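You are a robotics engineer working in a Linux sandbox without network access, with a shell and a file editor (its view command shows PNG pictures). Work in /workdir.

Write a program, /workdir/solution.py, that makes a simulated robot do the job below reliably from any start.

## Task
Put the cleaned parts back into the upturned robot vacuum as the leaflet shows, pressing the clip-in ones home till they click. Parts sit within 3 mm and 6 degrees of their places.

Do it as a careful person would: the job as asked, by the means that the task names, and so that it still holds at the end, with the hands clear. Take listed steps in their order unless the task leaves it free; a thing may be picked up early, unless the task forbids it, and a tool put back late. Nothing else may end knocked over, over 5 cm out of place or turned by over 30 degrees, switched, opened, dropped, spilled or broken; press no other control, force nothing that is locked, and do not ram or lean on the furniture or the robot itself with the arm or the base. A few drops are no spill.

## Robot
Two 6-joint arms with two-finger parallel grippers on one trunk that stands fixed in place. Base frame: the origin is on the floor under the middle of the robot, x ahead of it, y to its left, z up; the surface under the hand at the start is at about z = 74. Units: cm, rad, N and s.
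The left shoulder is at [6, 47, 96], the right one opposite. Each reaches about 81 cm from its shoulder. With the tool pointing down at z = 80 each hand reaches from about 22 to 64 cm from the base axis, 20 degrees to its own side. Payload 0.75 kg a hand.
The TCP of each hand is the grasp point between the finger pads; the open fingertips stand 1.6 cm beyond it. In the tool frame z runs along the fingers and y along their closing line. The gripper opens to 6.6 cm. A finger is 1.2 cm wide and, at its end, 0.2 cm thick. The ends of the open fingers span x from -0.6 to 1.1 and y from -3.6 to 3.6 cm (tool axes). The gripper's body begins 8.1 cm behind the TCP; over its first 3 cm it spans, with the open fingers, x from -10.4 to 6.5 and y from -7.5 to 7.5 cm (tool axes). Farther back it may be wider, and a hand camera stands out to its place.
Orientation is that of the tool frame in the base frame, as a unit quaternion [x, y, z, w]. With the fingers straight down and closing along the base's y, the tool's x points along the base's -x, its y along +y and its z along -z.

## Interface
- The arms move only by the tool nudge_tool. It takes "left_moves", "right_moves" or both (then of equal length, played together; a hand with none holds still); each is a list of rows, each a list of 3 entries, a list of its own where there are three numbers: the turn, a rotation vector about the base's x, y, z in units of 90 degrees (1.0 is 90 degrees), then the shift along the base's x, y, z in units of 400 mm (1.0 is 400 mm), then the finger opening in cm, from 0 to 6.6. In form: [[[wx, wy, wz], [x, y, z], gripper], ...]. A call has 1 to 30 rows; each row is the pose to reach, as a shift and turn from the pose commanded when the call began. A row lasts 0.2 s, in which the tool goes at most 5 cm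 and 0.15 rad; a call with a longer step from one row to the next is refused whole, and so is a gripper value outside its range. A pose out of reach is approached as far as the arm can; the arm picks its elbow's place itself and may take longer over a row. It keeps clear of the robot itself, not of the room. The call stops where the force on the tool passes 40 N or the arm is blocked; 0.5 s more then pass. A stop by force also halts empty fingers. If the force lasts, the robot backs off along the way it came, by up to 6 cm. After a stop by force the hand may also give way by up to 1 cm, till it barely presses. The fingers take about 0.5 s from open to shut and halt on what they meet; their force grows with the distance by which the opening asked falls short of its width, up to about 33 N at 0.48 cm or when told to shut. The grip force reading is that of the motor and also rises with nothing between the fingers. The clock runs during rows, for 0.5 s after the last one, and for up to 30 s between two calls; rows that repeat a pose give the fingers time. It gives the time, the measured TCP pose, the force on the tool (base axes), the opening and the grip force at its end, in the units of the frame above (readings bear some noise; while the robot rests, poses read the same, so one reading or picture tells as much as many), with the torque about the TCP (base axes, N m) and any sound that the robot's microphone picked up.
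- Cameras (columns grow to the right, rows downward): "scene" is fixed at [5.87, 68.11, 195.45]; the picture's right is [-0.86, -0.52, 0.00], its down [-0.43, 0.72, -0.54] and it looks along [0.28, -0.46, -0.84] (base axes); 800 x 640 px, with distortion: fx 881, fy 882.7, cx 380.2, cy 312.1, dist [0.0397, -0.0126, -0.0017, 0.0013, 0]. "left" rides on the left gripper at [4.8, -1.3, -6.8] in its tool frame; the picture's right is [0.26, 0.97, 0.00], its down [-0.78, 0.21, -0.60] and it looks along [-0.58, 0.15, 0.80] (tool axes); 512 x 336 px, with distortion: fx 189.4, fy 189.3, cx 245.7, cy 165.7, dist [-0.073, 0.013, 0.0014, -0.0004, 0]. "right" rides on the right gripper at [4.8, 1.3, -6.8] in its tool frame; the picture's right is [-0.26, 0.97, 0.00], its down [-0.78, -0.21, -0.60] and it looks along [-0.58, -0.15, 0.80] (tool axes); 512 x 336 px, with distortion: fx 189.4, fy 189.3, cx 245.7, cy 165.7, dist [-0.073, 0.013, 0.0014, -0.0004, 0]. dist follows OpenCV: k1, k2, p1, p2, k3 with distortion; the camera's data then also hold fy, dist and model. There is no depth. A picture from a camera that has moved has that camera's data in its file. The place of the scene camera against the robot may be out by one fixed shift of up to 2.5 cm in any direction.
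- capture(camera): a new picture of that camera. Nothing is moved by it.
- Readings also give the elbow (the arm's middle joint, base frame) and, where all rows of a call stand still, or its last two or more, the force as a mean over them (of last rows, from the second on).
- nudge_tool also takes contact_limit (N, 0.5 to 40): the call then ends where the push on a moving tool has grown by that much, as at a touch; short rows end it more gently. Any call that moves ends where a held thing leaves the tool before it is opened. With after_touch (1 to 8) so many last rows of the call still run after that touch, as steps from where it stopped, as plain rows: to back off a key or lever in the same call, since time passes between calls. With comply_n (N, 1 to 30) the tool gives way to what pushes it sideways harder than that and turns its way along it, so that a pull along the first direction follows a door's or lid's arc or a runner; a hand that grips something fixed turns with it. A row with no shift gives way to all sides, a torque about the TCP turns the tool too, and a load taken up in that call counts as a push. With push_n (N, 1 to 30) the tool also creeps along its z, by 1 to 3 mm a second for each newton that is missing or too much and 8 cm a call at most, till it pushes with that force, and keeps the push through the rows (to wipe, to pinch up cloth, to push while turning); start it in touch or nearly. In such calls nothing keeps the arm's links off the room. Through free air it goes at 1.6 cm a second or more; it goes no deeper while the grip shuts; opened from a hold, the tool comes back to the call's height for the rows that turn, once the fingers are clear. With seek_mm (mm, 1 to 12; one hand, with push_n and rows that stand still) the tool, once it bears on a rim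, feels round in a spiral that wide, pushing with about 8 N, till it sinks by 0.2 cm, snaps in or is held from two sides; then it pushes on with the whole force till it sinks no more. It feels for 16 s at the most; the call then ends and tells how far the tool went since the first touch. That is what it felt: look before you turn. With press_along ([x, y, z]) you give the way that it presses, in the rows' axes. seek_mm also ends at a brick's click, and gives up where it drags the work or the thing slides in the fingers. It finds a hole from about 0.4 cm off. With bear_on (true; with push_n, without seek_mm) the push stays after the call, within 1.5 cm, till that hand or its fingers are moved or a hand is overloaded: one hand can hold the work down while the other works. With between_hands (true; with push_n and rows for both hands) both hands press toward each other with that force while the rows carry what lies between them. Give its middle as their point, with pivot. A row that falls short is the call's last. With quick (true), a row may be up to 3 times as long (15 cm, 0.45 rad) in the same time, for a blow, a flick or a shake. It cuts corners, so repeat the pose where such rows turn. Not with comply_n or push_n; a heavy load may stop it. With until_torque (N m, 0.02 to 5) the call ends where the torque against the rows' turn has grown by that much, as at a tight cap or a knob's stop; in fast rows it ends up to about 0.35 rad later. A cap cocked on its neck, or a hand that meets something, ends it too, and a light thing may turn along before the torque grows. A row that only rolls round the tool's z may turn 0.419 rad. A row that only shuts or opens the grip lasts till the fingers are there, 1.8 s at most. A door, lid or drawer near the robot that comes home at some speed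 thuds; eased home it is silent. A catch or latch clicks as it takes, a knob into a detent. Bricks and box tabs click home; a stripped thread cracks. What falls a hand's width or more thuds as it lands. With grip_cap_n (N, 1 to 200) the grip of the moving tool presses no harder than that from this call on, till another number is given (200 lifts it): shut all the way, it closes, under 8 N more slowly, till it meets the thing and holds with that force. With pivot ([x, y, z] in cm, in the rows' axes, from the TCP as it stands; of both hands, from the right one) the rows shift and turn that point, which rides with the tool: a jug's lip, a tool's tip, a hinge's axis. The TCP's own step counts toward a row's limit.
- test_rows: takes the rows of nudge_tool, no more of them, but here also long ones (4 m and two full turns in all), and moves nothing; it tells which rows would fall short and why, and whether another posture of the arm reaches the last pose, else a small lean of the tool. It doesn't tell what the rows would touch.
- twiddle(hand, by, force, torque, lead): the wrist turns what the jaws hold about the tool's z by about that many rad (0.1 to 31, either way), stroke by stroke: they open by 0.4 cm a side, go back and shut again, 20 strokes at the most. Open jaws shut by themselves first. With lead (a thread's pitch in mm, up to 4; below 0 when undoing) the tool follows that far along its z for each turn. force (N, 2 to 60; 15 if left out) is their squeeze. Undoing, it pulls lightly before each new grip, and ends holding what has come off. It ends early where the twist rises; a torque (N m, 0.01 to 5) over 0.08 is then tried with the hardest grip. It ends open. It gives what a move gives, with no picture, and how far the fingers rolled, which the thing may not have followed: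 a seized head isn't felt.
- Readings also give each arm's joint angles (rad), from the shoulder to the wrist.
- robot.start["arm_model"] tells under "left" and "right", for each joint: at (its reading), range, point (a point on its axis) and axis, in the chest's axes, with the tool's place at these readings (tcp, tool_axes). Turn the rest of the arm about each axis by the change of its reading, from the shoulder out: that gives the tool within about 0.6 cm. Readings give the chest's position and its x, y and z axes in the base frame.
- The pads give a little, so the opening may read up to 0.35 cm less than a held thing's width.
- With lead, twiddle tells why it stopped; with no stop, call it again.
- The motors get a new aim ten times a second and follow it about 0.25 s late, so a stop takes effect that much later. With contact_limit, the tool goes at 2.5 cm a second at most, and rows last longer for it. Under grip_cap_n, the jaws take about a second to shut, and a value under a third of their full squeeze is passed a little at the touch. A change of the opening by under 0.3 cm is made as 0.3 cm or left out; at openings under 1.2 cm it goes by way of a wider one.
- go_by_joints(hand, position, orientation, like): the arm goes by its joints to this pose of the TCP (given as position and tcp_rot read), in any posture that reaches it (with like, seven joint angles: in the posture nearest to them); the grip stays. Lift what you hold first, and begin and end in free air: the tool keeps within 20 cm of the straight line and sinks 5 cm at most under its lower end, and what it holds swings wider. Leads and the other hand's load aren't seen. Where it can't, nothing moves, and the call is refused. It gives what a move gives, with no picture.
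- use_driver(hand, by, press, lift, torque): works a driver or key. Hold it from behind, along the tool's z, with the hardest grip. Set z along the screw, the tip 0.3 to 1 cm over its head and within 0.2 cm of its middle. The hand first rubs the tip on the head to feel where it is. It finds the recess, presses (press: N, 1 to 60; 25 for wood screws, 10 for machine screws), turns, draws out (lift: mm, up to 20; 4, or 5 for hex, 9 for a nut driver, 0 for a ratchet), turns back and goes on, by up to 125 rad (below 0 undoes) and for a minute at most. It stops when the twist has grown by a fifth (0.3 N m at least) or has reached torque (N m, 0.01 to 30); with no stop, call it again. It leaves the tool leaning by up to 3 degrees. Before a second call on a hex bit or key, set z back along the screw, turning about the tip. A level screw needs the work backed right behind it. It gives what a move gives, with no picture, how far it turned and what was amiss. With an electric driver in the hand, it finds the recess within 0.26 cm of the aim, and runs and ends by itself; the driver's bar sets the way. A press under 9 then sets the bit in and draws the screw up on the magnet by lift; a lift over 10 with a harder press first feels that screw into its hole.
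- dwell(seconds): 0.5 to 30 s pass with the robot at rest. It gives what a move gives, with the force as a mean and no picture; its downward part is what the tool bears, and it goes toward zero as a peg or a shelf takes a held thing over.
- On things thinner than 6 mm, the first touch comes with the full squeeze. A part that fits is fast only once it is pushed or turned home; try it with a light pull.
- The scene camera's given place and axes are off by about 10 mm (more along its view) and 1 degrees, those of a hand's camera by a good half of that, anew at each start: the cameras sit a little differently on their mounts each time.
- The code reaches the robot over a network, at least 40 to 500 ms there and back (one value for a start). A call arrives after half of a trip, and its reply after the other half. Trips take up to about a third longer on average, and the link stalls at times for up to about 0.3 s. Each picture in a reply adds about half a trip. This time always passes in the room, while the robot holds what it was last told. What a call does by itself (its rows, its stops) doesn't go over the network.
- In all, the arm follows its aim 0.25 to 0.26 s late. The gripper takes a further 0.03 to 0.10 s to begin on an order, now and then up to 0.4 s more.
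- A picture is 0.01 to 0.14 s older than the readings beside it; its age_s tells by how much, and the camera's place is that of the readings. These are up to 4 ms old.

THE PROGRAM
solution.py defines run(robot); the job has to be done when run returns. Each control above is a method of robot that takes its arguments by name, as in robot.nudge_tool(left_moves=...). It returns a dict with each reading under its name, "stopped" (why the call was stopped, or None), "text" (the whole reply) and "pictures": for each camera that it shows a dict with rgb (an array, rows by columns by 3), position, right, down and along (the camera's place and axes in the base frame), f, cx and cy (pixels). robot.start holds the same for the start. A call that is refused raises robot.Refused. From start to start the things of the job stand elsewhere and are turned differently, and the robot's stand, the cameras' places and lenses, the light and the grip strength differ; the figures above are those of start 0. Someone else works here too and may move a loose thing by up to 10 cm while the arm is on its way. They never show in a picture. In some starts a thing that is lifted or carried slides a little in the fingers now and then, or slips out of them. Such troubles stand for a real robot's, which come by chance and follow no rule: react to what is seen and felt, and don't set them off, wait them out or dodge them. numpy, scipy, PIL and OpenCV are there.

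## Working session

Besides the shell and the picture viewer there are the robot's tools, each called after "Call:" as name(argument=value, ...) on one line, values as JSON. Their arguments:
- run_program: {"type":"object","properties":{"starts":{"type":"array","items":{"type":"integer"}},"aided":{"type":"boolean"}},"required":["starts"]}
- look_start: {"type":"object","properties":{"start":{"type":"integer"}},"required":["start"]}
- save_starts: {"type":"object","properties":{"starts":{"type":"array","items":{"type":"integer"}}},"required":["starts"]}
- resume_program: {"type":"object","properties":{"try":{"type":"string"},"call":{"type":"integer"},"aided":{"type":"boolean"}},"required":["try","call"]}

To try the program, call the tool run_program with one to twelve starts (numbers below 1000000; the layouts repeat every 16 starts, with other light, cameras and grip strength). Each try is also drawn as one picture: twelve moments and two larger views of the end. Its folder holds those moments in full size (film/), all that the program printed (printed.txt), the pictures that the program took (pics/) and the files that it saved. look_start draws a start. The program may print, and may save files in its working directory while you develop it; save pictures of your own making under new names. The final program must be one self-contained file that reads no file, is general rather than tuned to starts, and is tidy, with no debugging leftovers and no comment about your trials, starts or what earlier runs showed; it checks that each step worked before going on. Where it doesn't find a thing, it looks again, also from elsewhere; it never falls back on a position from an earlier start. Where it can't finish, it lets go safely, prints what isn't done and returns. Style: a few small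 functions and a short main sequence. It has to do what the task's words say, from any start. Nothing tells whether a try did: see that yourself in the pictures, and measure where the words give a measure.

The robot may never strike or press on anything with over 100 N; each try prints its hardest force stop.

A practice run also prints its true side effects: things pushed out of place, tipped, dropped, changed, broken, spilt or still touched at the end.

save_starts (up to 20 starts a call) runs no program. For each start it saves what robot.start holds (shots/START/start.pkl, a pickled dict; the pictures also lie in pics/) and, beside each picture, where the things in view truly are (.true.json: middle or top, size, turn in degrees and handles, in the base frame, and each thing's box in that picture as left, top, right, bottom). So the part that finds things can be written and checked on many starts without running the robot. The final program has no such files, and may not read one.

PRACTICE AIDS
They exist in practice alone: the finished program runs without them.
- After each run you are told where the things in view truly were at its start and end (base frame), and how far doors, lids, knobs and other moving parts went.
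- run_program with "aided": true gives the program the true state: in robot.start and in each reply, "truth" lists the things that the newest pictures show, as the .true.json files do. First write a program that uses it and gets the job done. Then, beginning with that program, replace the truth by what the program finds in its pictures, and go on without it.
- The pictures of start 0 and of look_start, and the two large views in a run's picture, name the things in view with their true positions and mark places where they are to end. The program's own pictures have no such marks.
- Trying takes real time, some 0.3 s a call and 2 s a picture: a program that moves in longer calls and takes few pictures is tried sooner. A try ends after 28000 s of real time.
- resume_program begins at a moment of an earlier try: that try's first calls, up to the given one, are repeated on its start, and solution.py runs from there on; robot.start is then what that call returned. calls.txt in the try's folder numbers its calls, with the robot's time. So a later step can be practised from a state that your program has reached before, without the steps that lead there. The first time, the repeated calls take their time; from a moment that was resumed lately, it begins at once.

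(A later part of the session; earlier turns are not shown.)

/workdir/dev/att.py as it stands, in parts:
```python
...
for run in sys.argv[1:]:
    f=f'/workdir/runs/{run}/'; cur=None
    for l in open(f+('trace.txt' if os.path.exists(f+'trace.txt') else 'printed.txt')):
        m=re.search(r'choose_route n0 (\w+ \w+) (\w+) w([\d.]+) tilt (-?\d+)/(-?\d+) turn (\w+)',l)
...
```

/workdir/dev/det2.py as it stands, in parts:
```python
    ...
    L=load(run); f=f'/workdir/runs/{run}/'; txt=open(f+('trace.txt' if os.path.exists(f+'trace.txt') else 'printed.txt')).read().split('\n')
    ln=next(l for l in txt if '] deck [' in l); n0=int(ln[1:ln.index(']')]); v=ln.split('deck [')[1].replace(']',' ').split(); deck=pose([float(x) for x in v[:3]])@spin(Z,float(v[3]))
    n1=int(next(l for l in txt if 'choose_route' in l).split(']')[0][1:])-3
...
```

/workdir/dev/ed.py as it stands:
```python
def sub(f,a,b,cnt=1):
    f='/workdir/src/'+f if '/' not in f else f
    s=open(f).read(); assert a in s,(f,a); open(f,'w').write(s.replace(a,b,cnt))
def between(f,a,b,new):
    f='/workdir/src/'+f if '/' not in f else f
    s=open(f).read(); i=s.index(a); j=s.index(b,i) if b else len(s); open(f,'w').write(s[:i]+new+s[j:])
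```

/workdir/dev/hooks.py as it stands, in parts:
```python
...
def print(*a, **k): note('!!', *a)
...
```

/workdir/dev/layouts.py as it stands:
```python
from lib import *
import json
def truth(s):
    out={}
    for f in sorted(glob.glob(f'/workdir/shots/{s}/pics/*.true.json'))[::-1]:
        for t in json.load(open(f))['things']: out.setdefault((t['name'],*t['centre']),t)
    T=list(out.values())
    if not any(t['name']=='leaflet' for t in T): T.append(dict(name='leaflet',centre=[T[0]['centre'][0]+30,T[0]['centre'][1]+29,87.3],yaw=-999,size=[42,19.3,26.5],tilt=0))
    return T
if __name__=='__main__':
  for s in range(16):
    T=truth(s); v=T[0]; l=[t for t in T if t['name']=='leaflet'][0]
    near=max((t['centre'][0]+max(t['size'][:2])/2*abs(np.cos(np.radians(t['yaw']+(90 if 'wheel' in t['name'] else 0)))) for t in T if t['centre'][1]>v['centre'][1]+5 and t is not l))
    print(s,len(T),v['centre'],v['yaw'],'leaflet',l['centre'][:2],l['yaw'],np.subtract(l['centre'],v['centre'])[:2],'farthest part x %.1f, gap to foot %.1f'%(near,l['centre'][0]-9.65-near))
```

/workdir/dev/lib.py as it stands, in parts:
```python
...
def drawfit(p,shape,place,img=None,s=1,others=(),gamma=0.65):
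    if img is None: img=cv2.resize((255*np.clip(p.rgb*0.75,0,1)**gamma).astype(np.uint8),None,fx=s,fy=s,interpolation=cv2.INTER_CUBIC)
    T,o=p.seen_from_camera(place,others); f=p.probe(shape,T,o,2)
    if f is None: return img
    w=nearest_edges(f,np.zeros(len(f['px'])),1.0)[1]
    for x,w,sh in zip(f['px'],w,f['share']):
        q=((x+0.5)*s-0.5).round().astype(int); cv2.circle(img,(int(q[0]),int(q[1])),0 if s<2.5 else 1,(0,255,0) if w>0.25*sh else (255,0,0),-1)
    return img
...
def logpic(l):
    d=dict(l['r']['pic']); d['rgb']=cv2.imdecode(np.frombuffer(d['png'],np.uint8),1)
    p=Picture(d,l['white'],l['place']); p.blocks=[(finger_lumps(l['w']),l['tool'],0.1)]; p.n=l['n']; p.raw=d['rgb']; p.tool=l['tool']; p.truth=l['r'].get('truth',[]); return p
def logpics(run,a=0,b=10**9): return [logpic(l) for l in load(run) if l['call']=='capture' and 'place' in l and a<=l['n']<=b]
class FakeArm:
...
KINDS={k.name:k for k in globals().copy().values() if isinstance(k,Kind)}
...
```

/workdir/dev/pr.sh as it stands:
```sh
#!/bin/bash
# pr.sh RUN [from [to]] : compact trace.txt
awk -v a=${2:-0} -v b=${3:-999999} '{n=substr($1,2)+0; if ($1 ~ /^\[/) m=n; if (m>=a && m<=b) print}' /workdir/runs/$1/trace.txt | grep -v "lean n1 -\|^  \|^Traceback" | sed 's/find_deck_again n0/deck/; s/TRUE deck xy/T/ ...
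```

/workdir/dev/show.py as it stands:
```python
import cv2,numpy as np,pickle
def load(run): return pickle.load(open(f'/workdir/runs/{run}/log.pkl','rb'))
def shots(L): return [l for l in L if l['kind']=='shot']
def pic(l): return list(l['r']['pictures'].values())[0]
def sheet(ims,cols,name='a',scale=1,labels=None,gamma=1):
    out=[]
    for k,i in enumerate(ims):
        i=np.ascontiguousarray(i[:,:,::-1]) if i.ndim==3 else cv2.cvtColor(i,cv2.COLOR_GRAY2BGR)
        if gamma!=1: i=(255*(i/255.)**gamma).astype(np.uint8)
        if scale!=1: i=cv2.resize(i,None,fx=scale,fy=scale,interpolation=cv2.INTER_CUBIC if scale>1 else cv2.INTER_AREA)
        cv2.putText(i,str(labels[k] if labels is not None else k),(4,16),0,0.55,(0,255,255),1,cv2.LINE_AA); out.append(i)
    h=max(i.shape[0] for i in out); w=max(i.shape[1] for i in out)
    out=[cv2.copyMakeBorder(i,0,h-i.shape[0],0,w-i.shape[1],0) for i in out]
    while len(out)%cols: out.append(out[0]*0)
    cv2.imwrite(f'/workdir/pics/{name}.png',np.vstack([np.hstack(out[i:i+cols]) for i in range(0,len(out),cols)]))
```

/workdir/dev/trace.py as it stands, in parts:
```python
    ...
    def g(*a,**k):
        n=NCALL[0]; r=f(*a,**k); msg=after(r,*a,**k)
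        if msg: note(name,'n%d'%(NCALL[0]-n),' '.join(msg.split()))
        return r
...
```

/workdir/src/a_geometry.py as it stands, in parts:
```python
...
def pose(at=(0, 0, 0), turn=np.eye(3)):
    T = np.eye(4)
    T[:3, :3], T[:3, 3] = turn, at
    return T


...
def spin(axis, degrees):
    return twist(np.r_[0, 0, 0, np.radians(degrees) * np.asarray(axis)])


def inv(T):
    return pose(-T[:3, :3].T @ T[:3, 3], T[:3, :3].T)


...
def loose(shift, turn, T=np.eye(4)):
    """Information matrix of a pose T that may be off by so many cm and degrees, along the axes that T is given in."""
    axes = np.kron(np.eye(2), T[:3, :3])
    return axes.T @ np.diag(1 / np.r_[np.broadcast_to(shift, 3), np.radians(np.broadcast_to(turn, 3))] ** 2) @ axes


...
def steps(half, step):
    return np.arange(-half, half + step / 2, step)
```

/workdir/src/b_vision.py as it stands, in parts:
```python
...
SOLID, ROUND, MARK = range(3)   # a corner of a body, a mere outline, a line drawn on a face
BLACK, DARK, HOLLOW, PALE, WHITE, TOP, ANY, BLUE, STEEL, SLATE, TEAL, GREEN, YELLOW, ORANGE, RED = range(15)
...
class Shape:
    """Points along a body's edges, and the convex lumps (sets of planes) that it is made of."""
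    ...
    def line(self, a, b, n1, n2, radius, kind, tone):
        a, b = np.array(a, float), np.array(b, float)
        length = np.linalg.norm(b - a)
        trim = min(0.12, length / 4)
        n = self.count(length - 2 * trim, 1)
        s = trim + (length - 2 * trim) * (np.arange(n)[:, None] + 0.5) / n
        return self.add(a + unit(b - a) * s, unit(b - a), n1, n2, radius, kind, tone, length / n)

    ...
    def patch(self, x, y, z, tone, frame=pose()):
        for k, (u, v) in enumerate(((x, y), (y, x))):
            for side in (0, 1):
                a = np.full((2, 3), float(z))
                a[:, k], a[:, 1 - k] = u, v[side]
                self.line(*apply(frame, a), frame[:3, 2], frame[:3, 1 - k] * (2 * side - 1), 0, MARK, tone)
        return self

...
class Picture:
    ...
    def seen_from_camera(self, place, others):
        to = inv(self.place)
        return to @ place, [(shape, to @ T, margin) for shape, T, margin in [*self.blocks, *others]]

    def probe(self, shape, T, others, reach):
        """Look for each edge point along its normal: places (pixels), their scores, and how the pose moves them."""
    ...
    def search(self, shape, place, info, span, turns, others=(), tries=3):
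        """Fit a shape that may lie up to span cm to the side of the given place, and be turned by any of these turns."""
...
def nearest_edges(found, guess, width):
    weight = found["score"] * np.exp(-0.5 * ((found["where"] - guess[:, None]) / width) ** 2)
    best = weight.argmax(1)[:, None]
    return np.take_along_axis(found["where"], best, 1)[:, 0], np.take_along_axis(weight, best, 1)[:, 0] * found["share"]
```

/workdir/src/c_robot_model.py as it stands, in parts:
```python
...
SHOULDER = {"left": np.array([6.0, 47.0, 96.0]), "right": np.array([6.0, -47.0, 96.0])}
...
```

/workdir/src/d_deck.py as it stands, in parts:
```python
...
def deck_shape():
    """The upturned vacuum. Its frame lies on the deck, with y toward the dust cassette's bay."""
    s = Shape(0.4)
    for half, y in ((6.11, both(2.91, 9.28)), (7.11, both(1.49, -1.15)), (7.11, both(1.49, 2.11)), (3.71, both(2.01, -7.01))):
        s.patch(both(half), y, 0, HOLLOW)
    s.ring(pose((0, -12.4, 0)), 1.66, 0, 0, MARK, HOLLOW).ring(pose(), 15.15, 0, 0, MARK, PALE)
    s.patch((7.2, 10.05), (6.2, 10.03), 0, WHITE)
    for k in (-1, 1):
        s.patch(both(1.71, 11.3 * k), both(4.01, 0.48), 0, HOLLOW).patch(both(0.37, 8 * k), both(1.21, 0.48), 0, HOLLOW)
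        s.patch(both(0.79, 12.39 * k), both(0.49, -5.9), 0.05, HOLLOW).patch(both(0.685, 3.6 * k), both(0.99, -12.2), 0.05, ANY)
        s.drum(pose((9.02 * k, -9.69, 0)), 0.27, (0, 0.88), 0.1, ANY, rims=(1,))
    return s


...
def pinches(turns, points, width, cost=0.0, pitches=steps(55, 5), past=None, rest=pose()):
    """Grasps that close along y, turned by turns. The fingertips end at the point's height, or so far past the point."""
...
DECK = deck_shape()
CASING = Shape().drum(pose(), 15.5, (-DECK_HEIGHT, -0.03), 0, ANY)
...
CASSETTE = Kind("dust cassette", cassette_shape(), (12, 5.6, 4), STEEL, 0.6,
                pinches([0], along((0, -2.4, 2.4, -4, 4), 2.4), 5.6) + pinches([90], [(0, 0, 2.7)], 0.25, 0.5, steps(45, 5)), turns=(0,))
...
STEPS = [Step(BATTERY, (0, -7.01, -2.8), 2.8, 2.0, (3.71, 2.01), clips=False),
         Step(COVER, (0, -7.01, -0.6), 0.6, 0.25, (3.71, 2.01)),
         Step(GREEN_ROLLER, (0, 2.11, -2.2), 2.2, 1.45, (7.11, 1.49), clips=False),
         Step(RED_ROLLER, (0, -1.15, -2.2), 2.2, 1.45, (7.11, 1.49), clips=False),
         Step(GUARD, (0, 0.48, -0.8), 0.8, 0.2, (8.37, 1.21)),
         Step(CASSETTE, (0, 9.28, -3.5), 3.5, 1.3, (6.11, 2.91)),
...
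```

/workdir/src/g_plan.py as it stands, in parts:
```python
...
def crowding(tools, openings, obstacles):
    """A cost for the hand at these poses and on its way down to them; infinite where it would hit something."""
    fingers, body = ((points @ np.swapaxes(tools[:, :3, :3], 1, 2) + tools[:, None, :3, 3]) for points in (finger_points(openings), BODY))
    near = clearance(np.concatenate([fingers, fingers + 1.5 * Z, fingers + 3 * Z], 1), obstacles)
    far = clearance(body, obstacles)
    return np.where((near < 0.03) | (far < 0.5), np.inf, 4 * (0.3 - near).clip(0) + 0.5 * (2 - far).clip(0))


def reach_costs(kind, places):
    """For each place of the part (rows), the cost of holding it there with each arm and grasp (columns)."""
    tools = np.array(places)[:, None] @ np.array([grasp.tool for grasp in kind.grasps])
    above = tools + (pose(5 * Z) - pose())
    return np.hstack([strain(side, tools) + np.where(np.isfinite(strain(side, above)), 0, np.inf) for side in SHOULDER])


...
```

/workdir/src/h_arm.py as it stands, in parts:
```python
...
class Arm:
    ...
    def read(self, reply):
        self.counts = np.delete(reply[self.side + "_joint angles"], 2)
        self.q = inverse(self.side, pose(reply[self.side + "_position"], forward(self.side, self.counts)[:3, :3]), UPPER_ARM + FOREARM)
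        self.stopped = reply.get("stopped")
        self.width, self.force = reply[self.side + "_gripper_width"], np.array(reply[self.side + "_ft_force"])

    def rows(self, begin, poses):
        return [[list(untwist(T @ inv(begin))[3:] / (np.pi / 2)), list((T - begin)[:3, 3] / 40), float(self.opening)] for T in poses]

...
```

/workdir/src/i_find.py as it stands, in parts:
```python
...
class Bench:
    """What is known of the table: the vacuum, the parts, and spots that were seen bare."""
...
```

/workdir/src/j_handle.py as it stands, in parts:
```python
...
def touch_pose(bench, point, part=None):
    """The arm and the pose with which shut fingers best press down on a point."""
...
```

```bash
cd /workdir; dev/pr.sh 015_start0 1000 1125 | cut -c1-140; echo; dev/pr.sh 015_start2 866 995 | cut -c1-140; echo; dev/pr.sh 015_start9 1234 1335 | cut -c1-140
```

```text
[1000] choose_route n0 wheel unit left w1.9 tilt -1/0 turn 0 from [53. 19.] to [44. 8.]
[1008] approach n6 [-0.05 0.01 0.01] rot [-0.1 0.3 0.2]
[1014] lower n6 above -0.07 off [-0.07 -0.04] rot [0.3 1. 0.2] F [-7.8 4.6 1.3]
[1017] chk q1.03 w1.73 held [-0.06 0.06 0.0] [1.3 -0.4 0.1]
[1020] chk q0.78 w1.72 held [0.14 0.01 -0.02] [0.2 -2.1 0.3]
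[1020] deck q0.76 a78 d [-0.06 -0.09 0.02] | rel [-0.06 0.22 5.86] [-4.9 1.6 -0.1] T [-11.3 0.7] foot 2.5 yaw -180 tilt 4
[1028] approach n8 [ 0. -0.01 -0.15] rot [ 0.6 0.2 -0.2]
[1034] lower n6 above 1.53 off [ 0.07 -0.07] rot [ 0.1 -0.4 -0. ] F [ 3.2 -2.7 1.6]
[1035] chk q0.72 w1.72 held [0.14 0.01 -0.02] [0.2 -2.1 0.3]
[1035] deck q0.81 a59 d [0.02 0.01 0.02] | rel [0.05 0.08 1.87] [0.4 0.4 -0.1] T [-11.2 0.4] foot -1.3 yaw -180 tilt 2
[1037] chk q0.75 w1.72 held [0.39 -0.0 0.08] [-0.7 -0.4 -0.0]
[1037] deck q0.76 a55 d [-0.11 -0.1 -0.11] | rel [-0.39 -0.04 3.31] [0.4 1.2 0.3] T [-11.7 0.1] foot 0.2 yaw -180 tilt 2
[1047] approach n10 [-0.06 -0.05 -0.1 ] rot [-0.7 -0.3 -0.3]
[1050] lower n3 above 2.62 off [ 0.18 -0.11] rot [-1.1 -0.7 -0.1] F [ 2.3 -3.4 5.4]
[1051] chk q0.79 w1.72 held [0.26 -0.1 -0.45] [-2.2 -0.2 -0.2]
[1051] deck q0.82 a44 d [-0.03 -0.04 0.02] | rel [0.18 0.08 3.44] [0.6 -2.5 0.1] T [-11.3 0.2] foot -0.2 yaw 179 tilt 2
[1053] chk q0.71 w1.72 held [1.1 -0.07 -0.01] [-2.1 -8.2 -0.2]
[1053] deck q0.74 a49 d [ 0.04 0.04 -0.01] | rel [-0.46 -0.45 4.04] [-9.2 -0.7 -0.3] T [-11.8 -0.3] foot 0.7 yaw 179 tilt 4
[1085] approach n32 [0.03 0.01 0.06] rot [ 0.2 0.7 -0.1]
[1088] lower n3 above 2.88 off [0.13 0.12] rot [ 0.2 0.4 -0.2] F [ 1.3 -1. 1.3]
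[1089] chk q0.65 w1.72 held [0.53 -0.05 0.23] [-2.2 -6.1 -0.1]
[1089] deck q0.72 a49 d [ 0.01 -0.01 0.02] | rel [-0.17 -0.16 2.86] [1.5 0.3 -0.3] T [-11.5 -0.2] foot -0.1 yaw 179 tilt 2
[1091] chk q0.67 w1.72 held [0.15 -0.04 -0.05] [-1.7 -8.8 0.0]
[1091] deck q0.78 a65 d [ 0.01 0.02 -0.02] | rel [-0.62 -1.61 4.55] [-2.6 2.3 -0.5] T [-11.8 -0.9] foot 1.3 yaw 179 tilt 4
[1106] approach n15 [ 0.04 -0. 0.13] rot [ 0.2 -0.1 0.4]
[1117] lower n11 above 0.73 off [ 0.12 -0.01] rot [-0.8 -1.6 0.9] F [ 5.4 -2.1 8.3]
[1118] chk q0.83 w1.72 held [0.23 -0.06 -0.17] [-0.3 -8.5 -0.2]
[1118] deck q0.80 a43 d [-0.02 0. 0.02] | rel [-0.07 0.13 1.12] [1.8 0.5 1.2] T [-11.3 0.5] foot -2.2 yaw -179 tilt 2

[866] choose_route n0 wheel unit right w1.9 tilt 0/0 turn 0 from [36. -7.] to [ 43. -11.]
[876] approach n6 [ 0.07 -0.02 0.06] rot [-0.5 0.3 0.5]
[884] lower n8 above -0.04 off [-0. 0.04] rot [ 0.1 -0.1 0.4] F [-1. -0.5 2. ]
[887] chk q0.72 w1.74 held [-0.37 0.03 0.08] [0.4 4.8 0.4]
[890] chk q0.88 w1.71 held [-0.03 0.02 -0.02] [0.2 2.1 0.4]
[890] deck q0.82 a13 d [0. 0. 0.] | rel [-0.0 -0.37 5.88] [3.5 -2.3 0.2] T [11.3 -0. ] foot 2.4 yaw -180 tilt 7
[903] approach n13 [-0.03 -0.03 0.1 ] rot [-0.1 0.2 -0.2]
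[910] lower n7 above 1.90 off [-0.22 0.23] rot [0.4 0.1 0.7] F [-6.9 -2.7 5.7]
[911] chk q0.85 w1.74 held [0.04 0.02 0.02] [0.8 -1.2 0.9]
[911] deck q0.66 a37 d [-0.05 -0.02 -0.01] | rel [-0.1 -0.06 2.11] [3.2 0.1 -0.2] T [11.3 0.4] foot -1.4 yaw -180 tilt 11
[913] chk q0.95 w1.74 held [0.32 0.1 -0.52] [-0.0 -6.5 1.4]
[913] deck q0.67 a24 d [0. 0. 0.] | rel [-0.04 -0.04 3.8] [7.3 0.1 -0.9] T [12.2 0.9] foot -0.1 yaw 179 tilt 10
[940] approach n27 [0.04 0.02 0.1 ] rot [-0.5 0.8 0.1]
[943] lower n3 above 2.90 off [0.04 0.11] rot [ 0.3 0.2 -0.1] F [5.3 6.5 2.7]
[944] chk q0.94 w1.71 held [0.35 0.06 -0.29] [1.0 -9.9 0.8]
[944] deck q0.71 a34 d [ 0.04 0.02 -0.02] | rel [0.0 0.23 2.99] [3.2 -0.7 0.5] T [11.3 0.7] foot -0.3 yaw -179 tilt 3
[946] chk q0.87 w1.71 held [0.26 0.04 -0.25] [0.6 -9.6 0.7]
[946] deck q0.85 a30 d [0. 0. 0.] | rel [0.83 -0.11 4.64] [1.4 -2.3 1.0] T [12.1 0.4] foot 1.4 yaw -179 tilt 2
[956] approach n10 [ 0.07 -0.03 0. ] rot [ 0.4 -0.3 -0.1]
[960] lower n4 above 2.58 off [-0.13 -0.02] rot [ 0.2 0.1 -0.1] F [-3.9 -3.7 -0.3]
[961] chk q0.99 w1.71 held [0.26 0.04 -0.25] [0.6 -9.6 0.7]
[961] deck q0.70 a37 d [-0.01 -0.07 0.02] | rel [-0.01 0.05 2.58] [-0.2 0.2 0.0] T [11.3 0.5] foot -0.5 yaw -180 tilt 1
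[963] chk q1.06 w1.71 held [0.26 0.04 -0.25] [0.6 -9.6 0.7]
[963] deck q0.67 a38 d [-0.02 0.07 -0.03] | rel [0.23 -0.16 4.2] [-1.2 -0.9 0.9] T [11.6 0.4] foot 1.0 yaw -179 tilt 1
[971] approach n8 [ 0.07 -0.04 0.08] rot [-0.1 -0.3 -0.1]
[981] lower n10 above 0.90 off [0.11 0.04] rot [ 1.1 -1.6 -0.8] F [7.6 5.5 1.2]
[982] chk q0.95 w1.71 held [0.26 0.04 -0.25] [0.6 -9.6 0.7]
[982] deck q0.65 a32 d [ 0.04 0. -0. ] | rel [-0.03 0.02 1.22] [1.4 1.2 -0.9] T [11.5 0.4] foot -2.0 yaw 179 tilt 2

[1234] choose_route n0 side brush left w2.2 tilt -15/-15 turn 0 from [62. 28.] to [41. 0.]
[1242] approach n6 [ 0.12 -0.04 0.12] rot [-0.1 1. -0.5]
[1250] lower n8 above -0.15 off [-0.05 -0.06] rot [-0.1 0.4 -0.5] F [-1.6 0.5 2.6]
[1253] chk q1.00 w2.08 held [-0.04 0.0 -0.13] [-0.5 -0.6 0.2]
[1256] chk q0.92 w2.08 held [-0.04 0.0 -0.13] [-0.5 -0.6 0.2]
[1256] deck q0.53 a176 d [ 0. -0.2 0.23] | rel [-0.0 0.6 4.04] [1.1 -0.3 0.8] T [-9.1 -9.3] foot 4.2 yaw -178 tilt 1
[1263] approach n7 [-0.03 -0.02 0.07] rot [ 0.6 0.7 -0.1]
[1267] lower n4 above -0.07 off [ 0.05 -0.09] rot [-0.1 0. 0.2] F [ 2.8 -2.9 1.8]
[1268] chk q0.92 w2.08 held [-0.04 0.0 -0.13] [-0.5 -0.6 0.2]
[1268] deck q0.54 a119 d [-0.07 0.12 -0.23] | rel [0.39 -0.24 1.19] [-1.6 0.8 1.6] T [-9. -9.8] foot 0.7 yaw -179 tilt 2
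[1270] chk q0.90 w2.08 held [-0.04 0.0 -0.13] [-0.5 -0.6 0.2]
[1270] deck q0.59 a124 d [-0.03 -0.01 -0.02] | rel [-0.0 -0.83 2.48] [-3.1 2.0 1.4] T [ -9.4 -10.4] foot 1.8 yaw -179 tilt 4
[1283] approach n13 [-0.04 -0.04 0.09] rot [-0.3 0.1 0.4]
[1285] lower n2 above 0.66 off [ 0.11 -0.19] rot [-1. -0.2 0.3] F [ 1.7 -3.2 2.3]
[1286] chk q0.89 w2.08 held [-0.04 0.0 -0.13] [-0.5 -0.6 0.2]
[1286] deck q0.56 a125 d [0. 0.05 0. ] | rel [0.24 0.09 1.34] [0.1 -0.9 0.6] T [-9.3 -9.5] foot 0.9 yaw -180 tilt 1
[1288] chk q0.89 w2.08 held [-0.04 0.0 -0.13] [-0.5 -0.6 0.2]
[1288] deck q0.58 a127 d [ 0.02 -0.02 -0.02] | rel [-0.35 -0.5 2.6] [-1.4 0.6 -0.2] T [ -9.8 -10.1] foot 2.1 yaw 179 tilt 2
[1301] approach n13 [ 0.06 -0.07 0.18] rot [-0.8 -1.1 -0. ]
[1303] lower n2 above 0.73 off [ 0.06 -0.07] rot [-1.1 -1.3 0.1] F [ 3. -2.5 8.1]
[1304] chk q0.90 w2.08 held [-0.04 0.0 -0.13] [-0.5 -0.6 0.2]
[1304] deck q0.71 a110 d [0.07 0.02 0.17] | rel [-0.4 0.44 0.74] [3.1 -1.9 -1.9] T [-9.4 -9.5] foot 0.8 yaw 179 tilt 2
[1306] chk q0.86 w2.08 held [-0.04 0.0 -0.13] [-0.5 -0.6 0.2]
[1306] deck q0.69 a109 d [ 0.01 -0. -0.03] | rel [-1.06 -0.53 1.56] [0.6 0.0 -2.0] T [-10. -10.4] foot 1.6 yaw 179 tilt 2
[1321] approach n15 [-0.08 0.01 0.09] rot [ 0.5 0.3 -0. ]
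[1325] lower n4 above 0.05 off [ 0.01 -0.07] rot [ 0. -0.1 0.1] F [ 1.3 -1.6 1.6]
[1326] chk q0.92 w2.08 held [-0.04 0.0 -0.13] [-0.5 -0.6 0.2]
[1326] deck q0.63 a117 d [0.02 0.03 0.03] | rel [0.1 -0.09 0.67] [0.0 0.1 0.1] T [-8.9 -9.9] foot 0.7 yaw -179 tilt 2
```

```bash
cd /workdir/dev; python3 - <<'E'
from lib import *
L=load('015_start15'); ims=[]
for l in L:
    if l['n'] in (858,860,872,874) and 'fits' in l:
        p=logpic(l); s=3.6
        img=None
        for nm,T in l['fits']:
            oth=[(KINDS[n].shape,U,0.1) for n,U in l['fits'] if n!='deck'] if nm=='deck' else []
            img=drawfit(p,DECK if nm=='deck' else KINDS[nm].shape,T,img,s=s,others=oth)
            if nm=='deck': img=drawfit(p,CASSETTE.shape,T@STEPS[5].seat,img,s=s,others=oth+[(CASING,T,0)])
        ims.append(img[int(10*s):int(240*s),int(110*s):int(360*s)])
sheet(ims,2,'a',labels=[858,860,872,874])
E
```

```text
(no output)
```

View /workdir/pics/a.png

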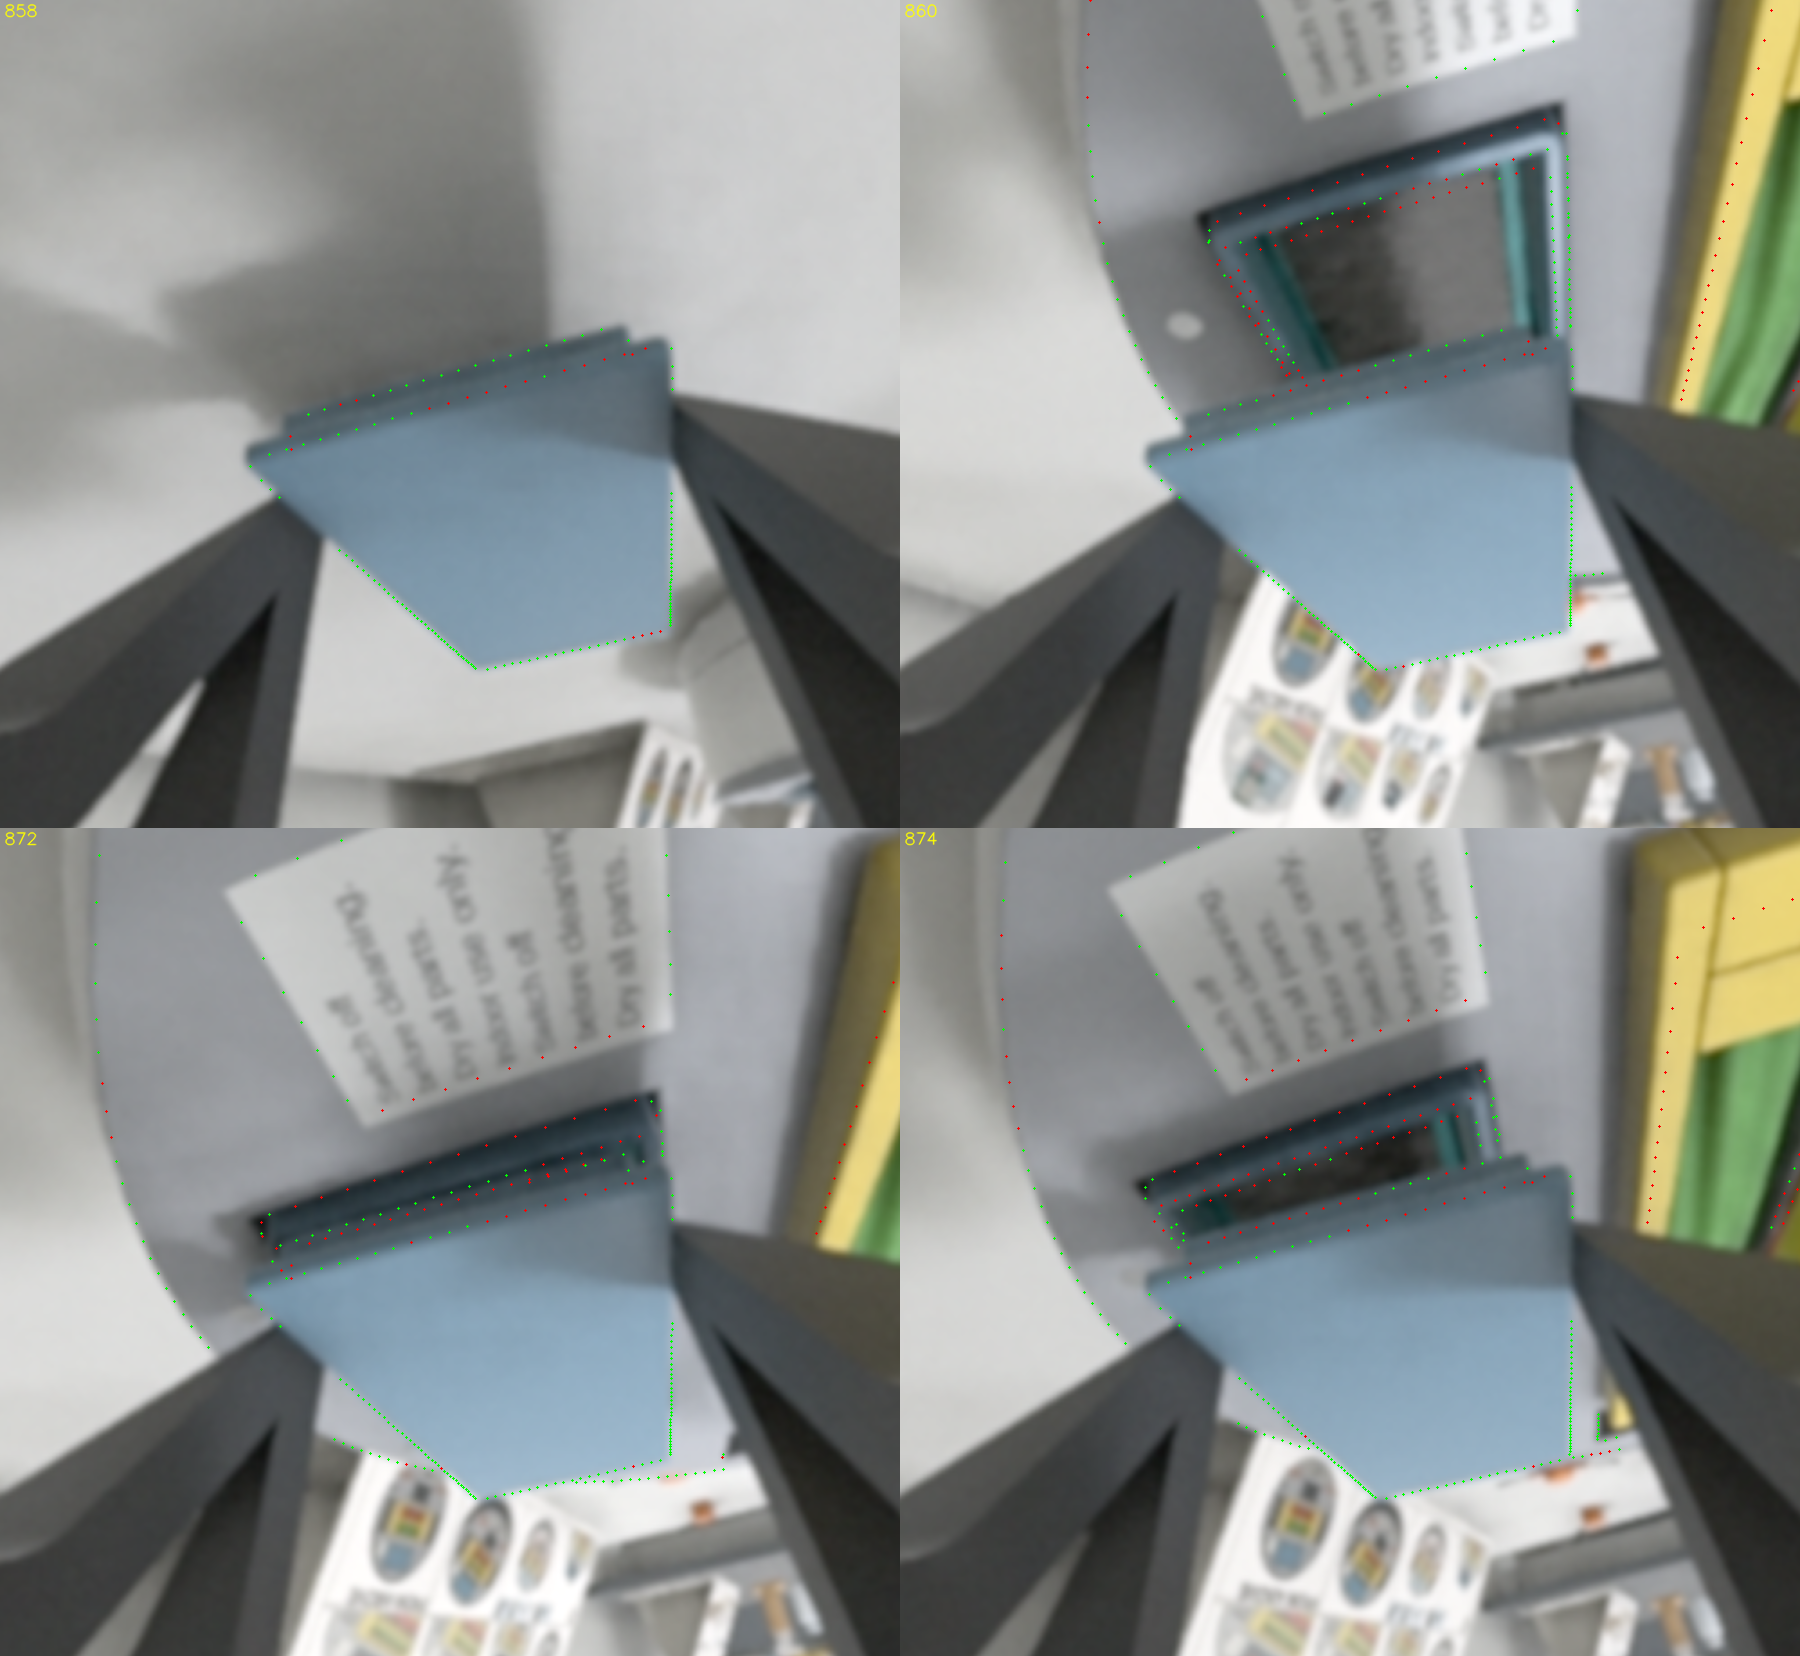

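```bash
cd /workdir/dev; cat > lab.py <<'E'
from lib import *
D=deck_shape(); r=D.rows
islab=(r[:,14]==WHITE); D.rows=r[~islab]
edges={'lab x0':((7.2,6.2),(7.2,10.03),-X,WHITE),'lab x1':((10.05,6.2),(10.05,10.03),X,WHITE),'lab y0':((7.2,6.2),(10.05,6.2),-Y,WHITE),'lab y1':((7.2,10.03),(10.05,10.03),Y,WHITE),
 'bay x+':((6.11,6.4),(6.11,12.1),X,HOLLOW),'bay x-':((-6.11,6.4),(-6.11,12.1),-X,HOLLOW),'bay y1':((-6,12.19),(6,12.19),Y,HOLLOW),'bay y0':((-6,6.37),(6,6.37),-Y,HOLLOW)}
for run in sys.argv[1:]:
    f=f'/workdir/runs/{run}/'; txt=open(f+('trace.txt' if os.path.exists(f+'trace.txt') else 'printed.txt')).read().split('\n')
    ln=next(l for l in txt if '] deck [' in l); n0=int(ln[1:ln.index(']')]); v=ln.split('deck [')[1].replace(']',' ').split(); deck=pose([float(x) for x in v[:3]])@spin(Z,float(v[3]))
    out={k:[] for k in edges}
    for p in logpics(run,16,n0):
        fit=p.search(D,deck,loose(2,5),5,steps(8,4)); fit=p.fit(D,fit.place,loose(2,5),(),(6,4,3,2))
        if fit.quality<0.6: continue
        for k,(a,b,n,tone) in edges.items():
            s=Shape(0.2).line((*a,0),(*b,0),Z,n,0,MARK,tone); g=p.fit(s,fit.place,loose(np.abs(n)*0.5+1e-3,1e-3),(),(5,3,2))
            if g.quality>0.5: out[k].append((inv(fit.place)@g.place)[:3,3]@np.abs(n))
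    print(run,' '.join('%s %+.2f(%d)'%(k,np.median(v),len(v)) for k,v in out.items() if v),flush=True)
E
python3 lab.py 015_start{0,2,5,9,12,15} 014_start{1,3}
```

```text
015_start0 lab x0 -0.21(9) lab x1 +0.06(9) lab y0 -0.01(11) lab y1 +0.05(7) bay x+ -0.00(8) bay x- +0.02(11) bay y1 -0.03(12) bay y0 +0.00(15)
015_start2 lab x0 -0.21(8) lab x1 -0.04(5) lab y0 +0.01(5) lab y1 +0.05(7) bay x+ +0.00(10) bay x- +0.01(9) bay y1 -0.03(12) bay y0 -0.01(14)
015_start5 lab x0 -0.21(9) lab x1 +0.02(8) lab y0 -0.01(9) lab y1 +0.05(6) bay x+ +0.00(8) bay x- +0.01(8) bay y1 -0.02(12) bay y0 -0.00(15)
015_start9 lab x0 -0.22(8) lab x1 +0.03(9) lab y0 -0.01(11) lab y1 +0.09(8) bay x+ -0.00(10) bay x- +0.02(9) bay y1 -0.05(12) bay y0 +0.01(14)
015_start12 lab x0 -0.22(10) lab x1 +0.05(11) lab y0 -0.02(11) lab y1 +0.08(7) bay x+ -0.01(9) bay x- +0.01(9) bay y1 -0.04(12) bay y0 +0.01(14)
015_start15 lab x0 -0.23(10) lab x1 +0.01(9) lab y0 -0.01(10) lab y1 +0.10(9) bay x+ -0.00(10) bay x- +0.02(10) bay y1 -0.04(12) bay y0 +0.02(15)
014_start1 lab x0 -0.21(8) lab x1 +0.05(10) lab y0 -0.01(10) lab y1 +0.09(7) bay x+ -0.01(8) bay x- +0.01(8) bay y1 -0.03(12) bay y0 +0.00(15)
014_start3 lab x0 -0.20(9) lab x1 +0.01(10) lab y0 +0.00(9) lab y1 +0.07(7) bay x+ -0.01(10) bay x- +0.00(9) bay y1 -0.04(12) bay y0 -0.01(15)
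```

```bash
cd /workdir/dev; python3 - <<'E'
from ed import *
sub('d_deck.py','s.patch((7.2, 10.05), (6.2, 10.03), 0, WHITE)','s.patch((7, 10.07), (6.2, 10.1), 0, WHITE)')
E
cat > resid.py <<'E'
from lib import *
import collections
def groups(shape):
    r=shape.rows; g=np.zeros(len(r),int)
    for i in range(1,len(r)):
        same=abs(r[i,15]-r[i-1,15])<1e-9 and np.linalg.norm(r[i,:3]-r[i-1,:3])<1.5*r[i,15]+1e-6 and r[i,3:6]@r[i-1,3:6]>0.8
        g[i]=g[i-1]+(not same)
    return g
R=collections.defaultdict(lambda:collections.defaultdict(list))
def add(name,shape,p,place,others):
    g=groups(shape); T,o=p.seen_from_camera(place,others); f=p.probe(shape,T,o,6)
    if f is None: return
    wh,w=nearest_edges(f,np.zeros(len(f['px'])),5.0); sc=np.linalg.norm(f['J'][:,:3],axis=1)
    for k in np.unique(g[f['seen']]):
        m=(g[f['seen']]==k); ok=m&(w>0.3*f['share'])
        if m.sum()>=4: R[name][k].append((np.median(wh[ok]/sc[ok]) if ok.sum()>=3 else np.nan,ok.sum()/m.sum()))
which=sys.argv[1]
for run in sys.argv[2:]:
    L=load(run)
    for l in L:
        if l['call']!='capture' or 'fits' not in l: continue
        p=None
        for nm,T in l['fits']:
            if T is None or (nm=='deck')!=(which=='deck'): continue
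            p=p or logpic(l)
            if nm=='deck':
                oth=[(KINDS[n].shape,U,0.1) for n,U in l['fits'] if n!='deck' and U is not None]
                b=[x['bench'] for x in L if 'bench' in x and x['n']<l['n']][-1]
                oth+=[(KINDS[n].shape,T@inv(b['deck'])@U,0.25) for n,U,s in b['parts'] if s]
                T=p.fit(DECK,T,loose((0.2,0.2,0.1),(0.3,0.3,0.5)),oth,(6,4,3,2)).place
                add(nm,DECK,p,T,oth)
            elif nm!='foam filter' or l['w']>6: add(nm,KINDS[nm].shape,p,T,[])
    del L
for nm,d in R.items():
    sh=DECK if nm=='deck' else KINDS[nm].shape; g=groups(sh); print('==',nm)
    for k,v in sorted(d.items()):
        v=np.array(v); r=sh.rows[g==k]; ok=v[np.isfinite(v[:,0]),0]
        if len(v)>=6 and (len(ok)<3 or abs(np.median(ok))>0.045 or v[:,1].mean()<0.4): print('  mid %s dir %s n%d off %s found %.2f'%(r[:,:3].mean(0).round(2),r[0,3:6].round(1),len(v),np.percentile(ok,[25,50,75]).round(2) if len(ok) else '',v[:,1].mean()))
E
python3 resid.py deck 015_start{0,2,5,9,15}
```

```text
== deck
```

```bash
cd /workdir/dev; python3 resid.py parts 015_start{0,2,5,9,15,12}
```

```text
== battery pack
== battery cover
== green roller
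  mid [ 6.43 -0.    2.6 ] dir [0. 1. 0.] n26 off [0.01 0.17 0.21] found 0.47
  mid [ 6.43 -1.19  1.4 ] dir [0. 0. 1.] n22 off [0.   0.04 0.08] found 0.32
  mid [6.43 1.19 1.4 ] dir [0. 0. 1.] n11 off [0.38 0.38 0.38] found 0.13
  mid [6.8  1.19 1.4 ] dir [0. 0. 1.] n7 off [-0.08 -0.08 -0.03] found 0.63
== red roller
  mid [-6.43 -0.    2.6 ] dir [0. 1. 0.] n26 off [0.19 0.23 0.27] found 0.21
  mid [-6.43 -1.19  1.4 ] dir [0. 0. 1.] n17 off [0.43 0.43 0.46] found 0.15
  mid [-6.43  1.19  1.4 ] dir [0. 0. 1.] n26 off [0.44 0.44 0.44] found 0.20
  mid [ 6.8  -1.19  1.4 ] dir [0. 0. 1.] n25 off [0.   0.05 0.07] found 0.87
== roller guard
  mid [-8.24 -0.    0.03] dir [0. 1. 0.] n19 off [0.14 0.21 0.22] found 0.17
== dust cassette
== foam filter
== pleated filter
== cassette lid
== swivel caster
  mid [0.   0.   1.16] dir [0. 0. 1.] n23 off [0.02 0.05 0.07] found 0.64
  mid [0.   0.   1.16] dir [0. 0. 1.] n6 off [-0.09 -0.07 -0.02] found 1.00
  mid [0.   0.   1.16] dir [0. 0. 1.] n14 off [0.   0.05 0.1 ] found 0.59
== wheel unit
== side brush
  mid [0.   0.   0.82] dir [0. 0. 1.] n15 off [-0.17 -0.07 -0.02] found 1.00
```

```bash
cd /workdir/dev; python3 - <<'E'
from layouts import *
for s in range(16):
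    T=truth(s); o=[]
    for t in T:
        if t['name'] in('leaflet','robot vacuum'): continue
        c=np.array(t['centre']); d=min(np.linalg.norm(c[:2]-S[:2]) for S in SHOULDER.values())
        if d>62 or d<24: o.append('%s %.0f'%(t['name'].split()[-1],d))
    print(s,o)
def maxd(kind,yaw,rest=pose()):
    ds=np.arange(55,85,0.5); P=[pose(SHOULDER['right']*[1,1,0]+[d*np.cos(.3),d*np.sin(.3),74])@spin(Z,np.degrees(.3)+yaw)@rest for d in ds]
    c=reach_costs(kind,P); ok=[]
    for k in np.flatnonzero(np.isfinite(c).any(1))[::-1]:
        u=np.flatnonzero(np.isfinite(c[k]))%len(kind.grasps); g=[kind.grasps[i] for i in u]
        if np.isfinite(crowding(P[k]@np.array([x.tool for x in g]),[x.opening for x in g],[(kind.shape,P[k])])).any(): return ds[k]
for k in KINDS.values(): print('%-15s'%k.name,[maxd(k,y) for y in range(0,91,15)])
g0=CASSETTE.grasps
for sk in ([0],[0,-20,20]):
    CASSETTE.grasps=g0+pinches(sk,[(x,y,2.7) for x in(-4.6,4.6) for y in(-2.66,2.66)],0.25)+pinches([90+a for a in sk],[(x,y,2.7) for x in(-5.87,5.87) for y in(-1.3,1.3)],0.25)
    print(sk,[maxd(CASSETTE,y) for y in range(0,91,15)])
ds=np.arange(60,85,1.)
b=Bench([FakeArm('left'),FakeArm('right')],pose((45,30,81)))
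for a in b.arms.values(): a.parked=False
for d in ds:
    try: touch_pose(b,SHOULDER['right']*[1,1,0]+[d*np.cos(.3),d*np.sin(.3),75])
    except Trouble: print('touch max',d-1); break
E
```

```text
0 ['cassette 70']
1 []
2 ['cassette 63']
3 ['roller 20', 'filter 18']
4 ['cassette 73']
5 ['cassette 65']
6 ['pack 18', 'filter 20', 'cassette 67', 'lid 65']
7 ['cassette 67', 'lid 63']
8 ['roller 65', 'unit 22']
9 ['guard 64']
10 ['roller 19']
11 ['roller 22', 'filter 21', 'cassette 66']
12 ['brush 65', 'lid 67']
13 []
14 ['cassette 65']
15 ['cassette 63', 'lid 69']
battery pack    [np.float64(74.0), np.float64(74.5), np.float64(72.0), np.float64(68.0), np.float64(64.0), np.float64(60.5), np.float64(59.0)]
battery cover   [np.float64(75.0), np.float64(75.0), np.float64(72.5), np.float64(68.5), np.float64(64.5), np.float64(60.5), np.float64(59.0)]
green roller    [np.float64(77.5), np.float64(77.5), np.float64(74.5), np.float64(70.0), np.float64(65.0), np.float64(61.0), np.float64(59.0)]
red roller      [np.float64(77.5), np.float64(77.5), np.float64(74.5), np.float64(70.0), np.float64(65.0), np.float64(61.0), np.float64(59.0)]
roller guard    [np.float64(77.5), np.float64(77.5), np.float64(74.5), np.float64(70.0), np.float64(65.0), np.float64(61.0), np.float64(59.0)]
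dust cassette   [np.float64(78.0), np.float64(77.5), np.float64(74.5), np.float64(70.0), np.float64(71.0), np.float64(72.5), np.float64(73.5)]
foam filter     [np.float64(72.5), np.float64(73.0), np.float64(70.5), np.float64(67.0), np.float64(70.5), np.float64(73.0), np.float64(72.5)]
pleated filter  [np.float64(72.5), np.float64(73.0), np.float64(70.5), np.float64(67.0), np.float64(70.5), np.float64(73.0), np.float64(72.5)]
cassette lid    [np.float64(76.5), np.float64(76.5), np.float64(73.5), np.float64(69.5), np.float64(64.5), np.float64(61.0), np.float64(59.0)]
side brush      [np.float64(72.5), np.float64(73.0), np.float64(72.5), np.float64(72.0), np.float64(69.5), np.float64(66.0), np.float64(62.5)]
swivel caster   [np.float64(72.5), np.float64(73.0), np.float64(72.5), np.float64(73.0), np.float64(72.5), np.float64(73.0), np.float64(72.5)]
wheel unit      [np.float64(74.0), np.float64(74.0), np.float64(71.5), np.float64(68.5), np.float64(72.0), np.float64(74.5), np.float64(74.5)]
[0] [np.float64(78.5), np.float64(79.0), np.float64(77.0), np.float64(74.0), np.float64(76.5), np.float64(76.5), np.float64(75.5)]
[0, -20, 20] [np.float64(78.5), np.float64(79.0), np.float64(77.0), np.float64(75.0), np.float64(76.5), np.float64(76.5), np.float64(75.5)]
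touch max 73.0
```

```bash
cd /workdir; for s in 0 1 3 8; do grep -A14 "choose_route.* foam" runs/014_start$s/printed.txt | grep "check\|STOP\|!!\|choose" | head -6 | cut -c1-120; echo; done; cd dev; python3 - <<'E'
from lib import *
ims=[]
for run,ns in (('015_start12',(482,485,508)),('015_start15',(710,713)),('015_start5',(512,))):
    for l in load(run):
        if l['n'] in ns and l['call']=='capture': p=logpic(l); ims.append(cv2.resize(p.raw,None,fx=1.2,fy=1.2))
sheet(ims,3,'a')
E
```

```text
[413] choose_route n0 foam filter right w4.6 tilt -20/-20 turn None from [ 68. -43.] to [ 41. -40.]
[431] choose_route n0 foam filter right w4.6 tilt -20/-20 turn None from [ 67. -43.] to [ 41. -40.]
[449] choose_route n0 foam filter right w4.6 tilt -20/-20 turn None from [ 67. -43.] to [ 41. -40.]
[468] choose_route n0 foam filter right w4.6 tilt -20/-20 turn None from [ 67. -43.] to [ 41. -40.]
[486] choose_route n0 foam filter right w4.6 tilt -20/-20 turn None from [ 67. -43.] to [ 41. -40.]
[504] choose_route n0 foam filter right w4.6 tilt -15/-15 turn None from [ 67. -43.] to [ 41. -40.]

[448] choose_route n0 foam filter right w5.2 tilt 16/15 turn 0 from [ 35. -53.] to [ 56. -11.]
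[467] choose_route n0 foam filter right w4.6 tilt 25/25 turn 0 from [ 35. -52.] to [ 56. -11.]
[486] choose_route n0 foam filter right w5.2 tilt -15/-15 turn 0 from [ 35. -52.] to [ 56. -11.]
[507] choose_route n0 foam filter right w5.2 tilt 20/20 turn 180 from [ 35. -52.] to [ 56. -11.]
[527] choose_route n0 foam filter right w5.2 tilt -20/-20 turn 180 from [ 35. -52.] to [ 56. -11.]
[547] choose_route n0 foam filter right w5.2 tilt 40/40 turn 0 from [ 35. -52.] to [ 56. -11.]


[445] choose_route n0 foam filter right w4.6 tilt -1/0 turn 0 from [ 44. -27.] to [47. -9.]
[462] choose_route n0 foam filter right w4.6 tilt 10/10 turn 180 from [ 44. -27.] to [47. -9.]
[481] choose_route n0 foam filter right w5.2 tilt 25/25 turn 0 from [ 45. -27.] to [47. -9.]
[499] choose_route n0 foam filter right w4.6 tilt -25/-25 turn 180 from [ 44. -27.] to [47. -9.]
[525] choose_route n0 foam filter right w4.6 tilt 35/35 turn 180 from [ 44. -27.] to [47. -9.]
[547] choose_route n0 foam filter right w4.6 tilt 0/0 turn 0 from [ 44. -27.] to [47. -9.]
```

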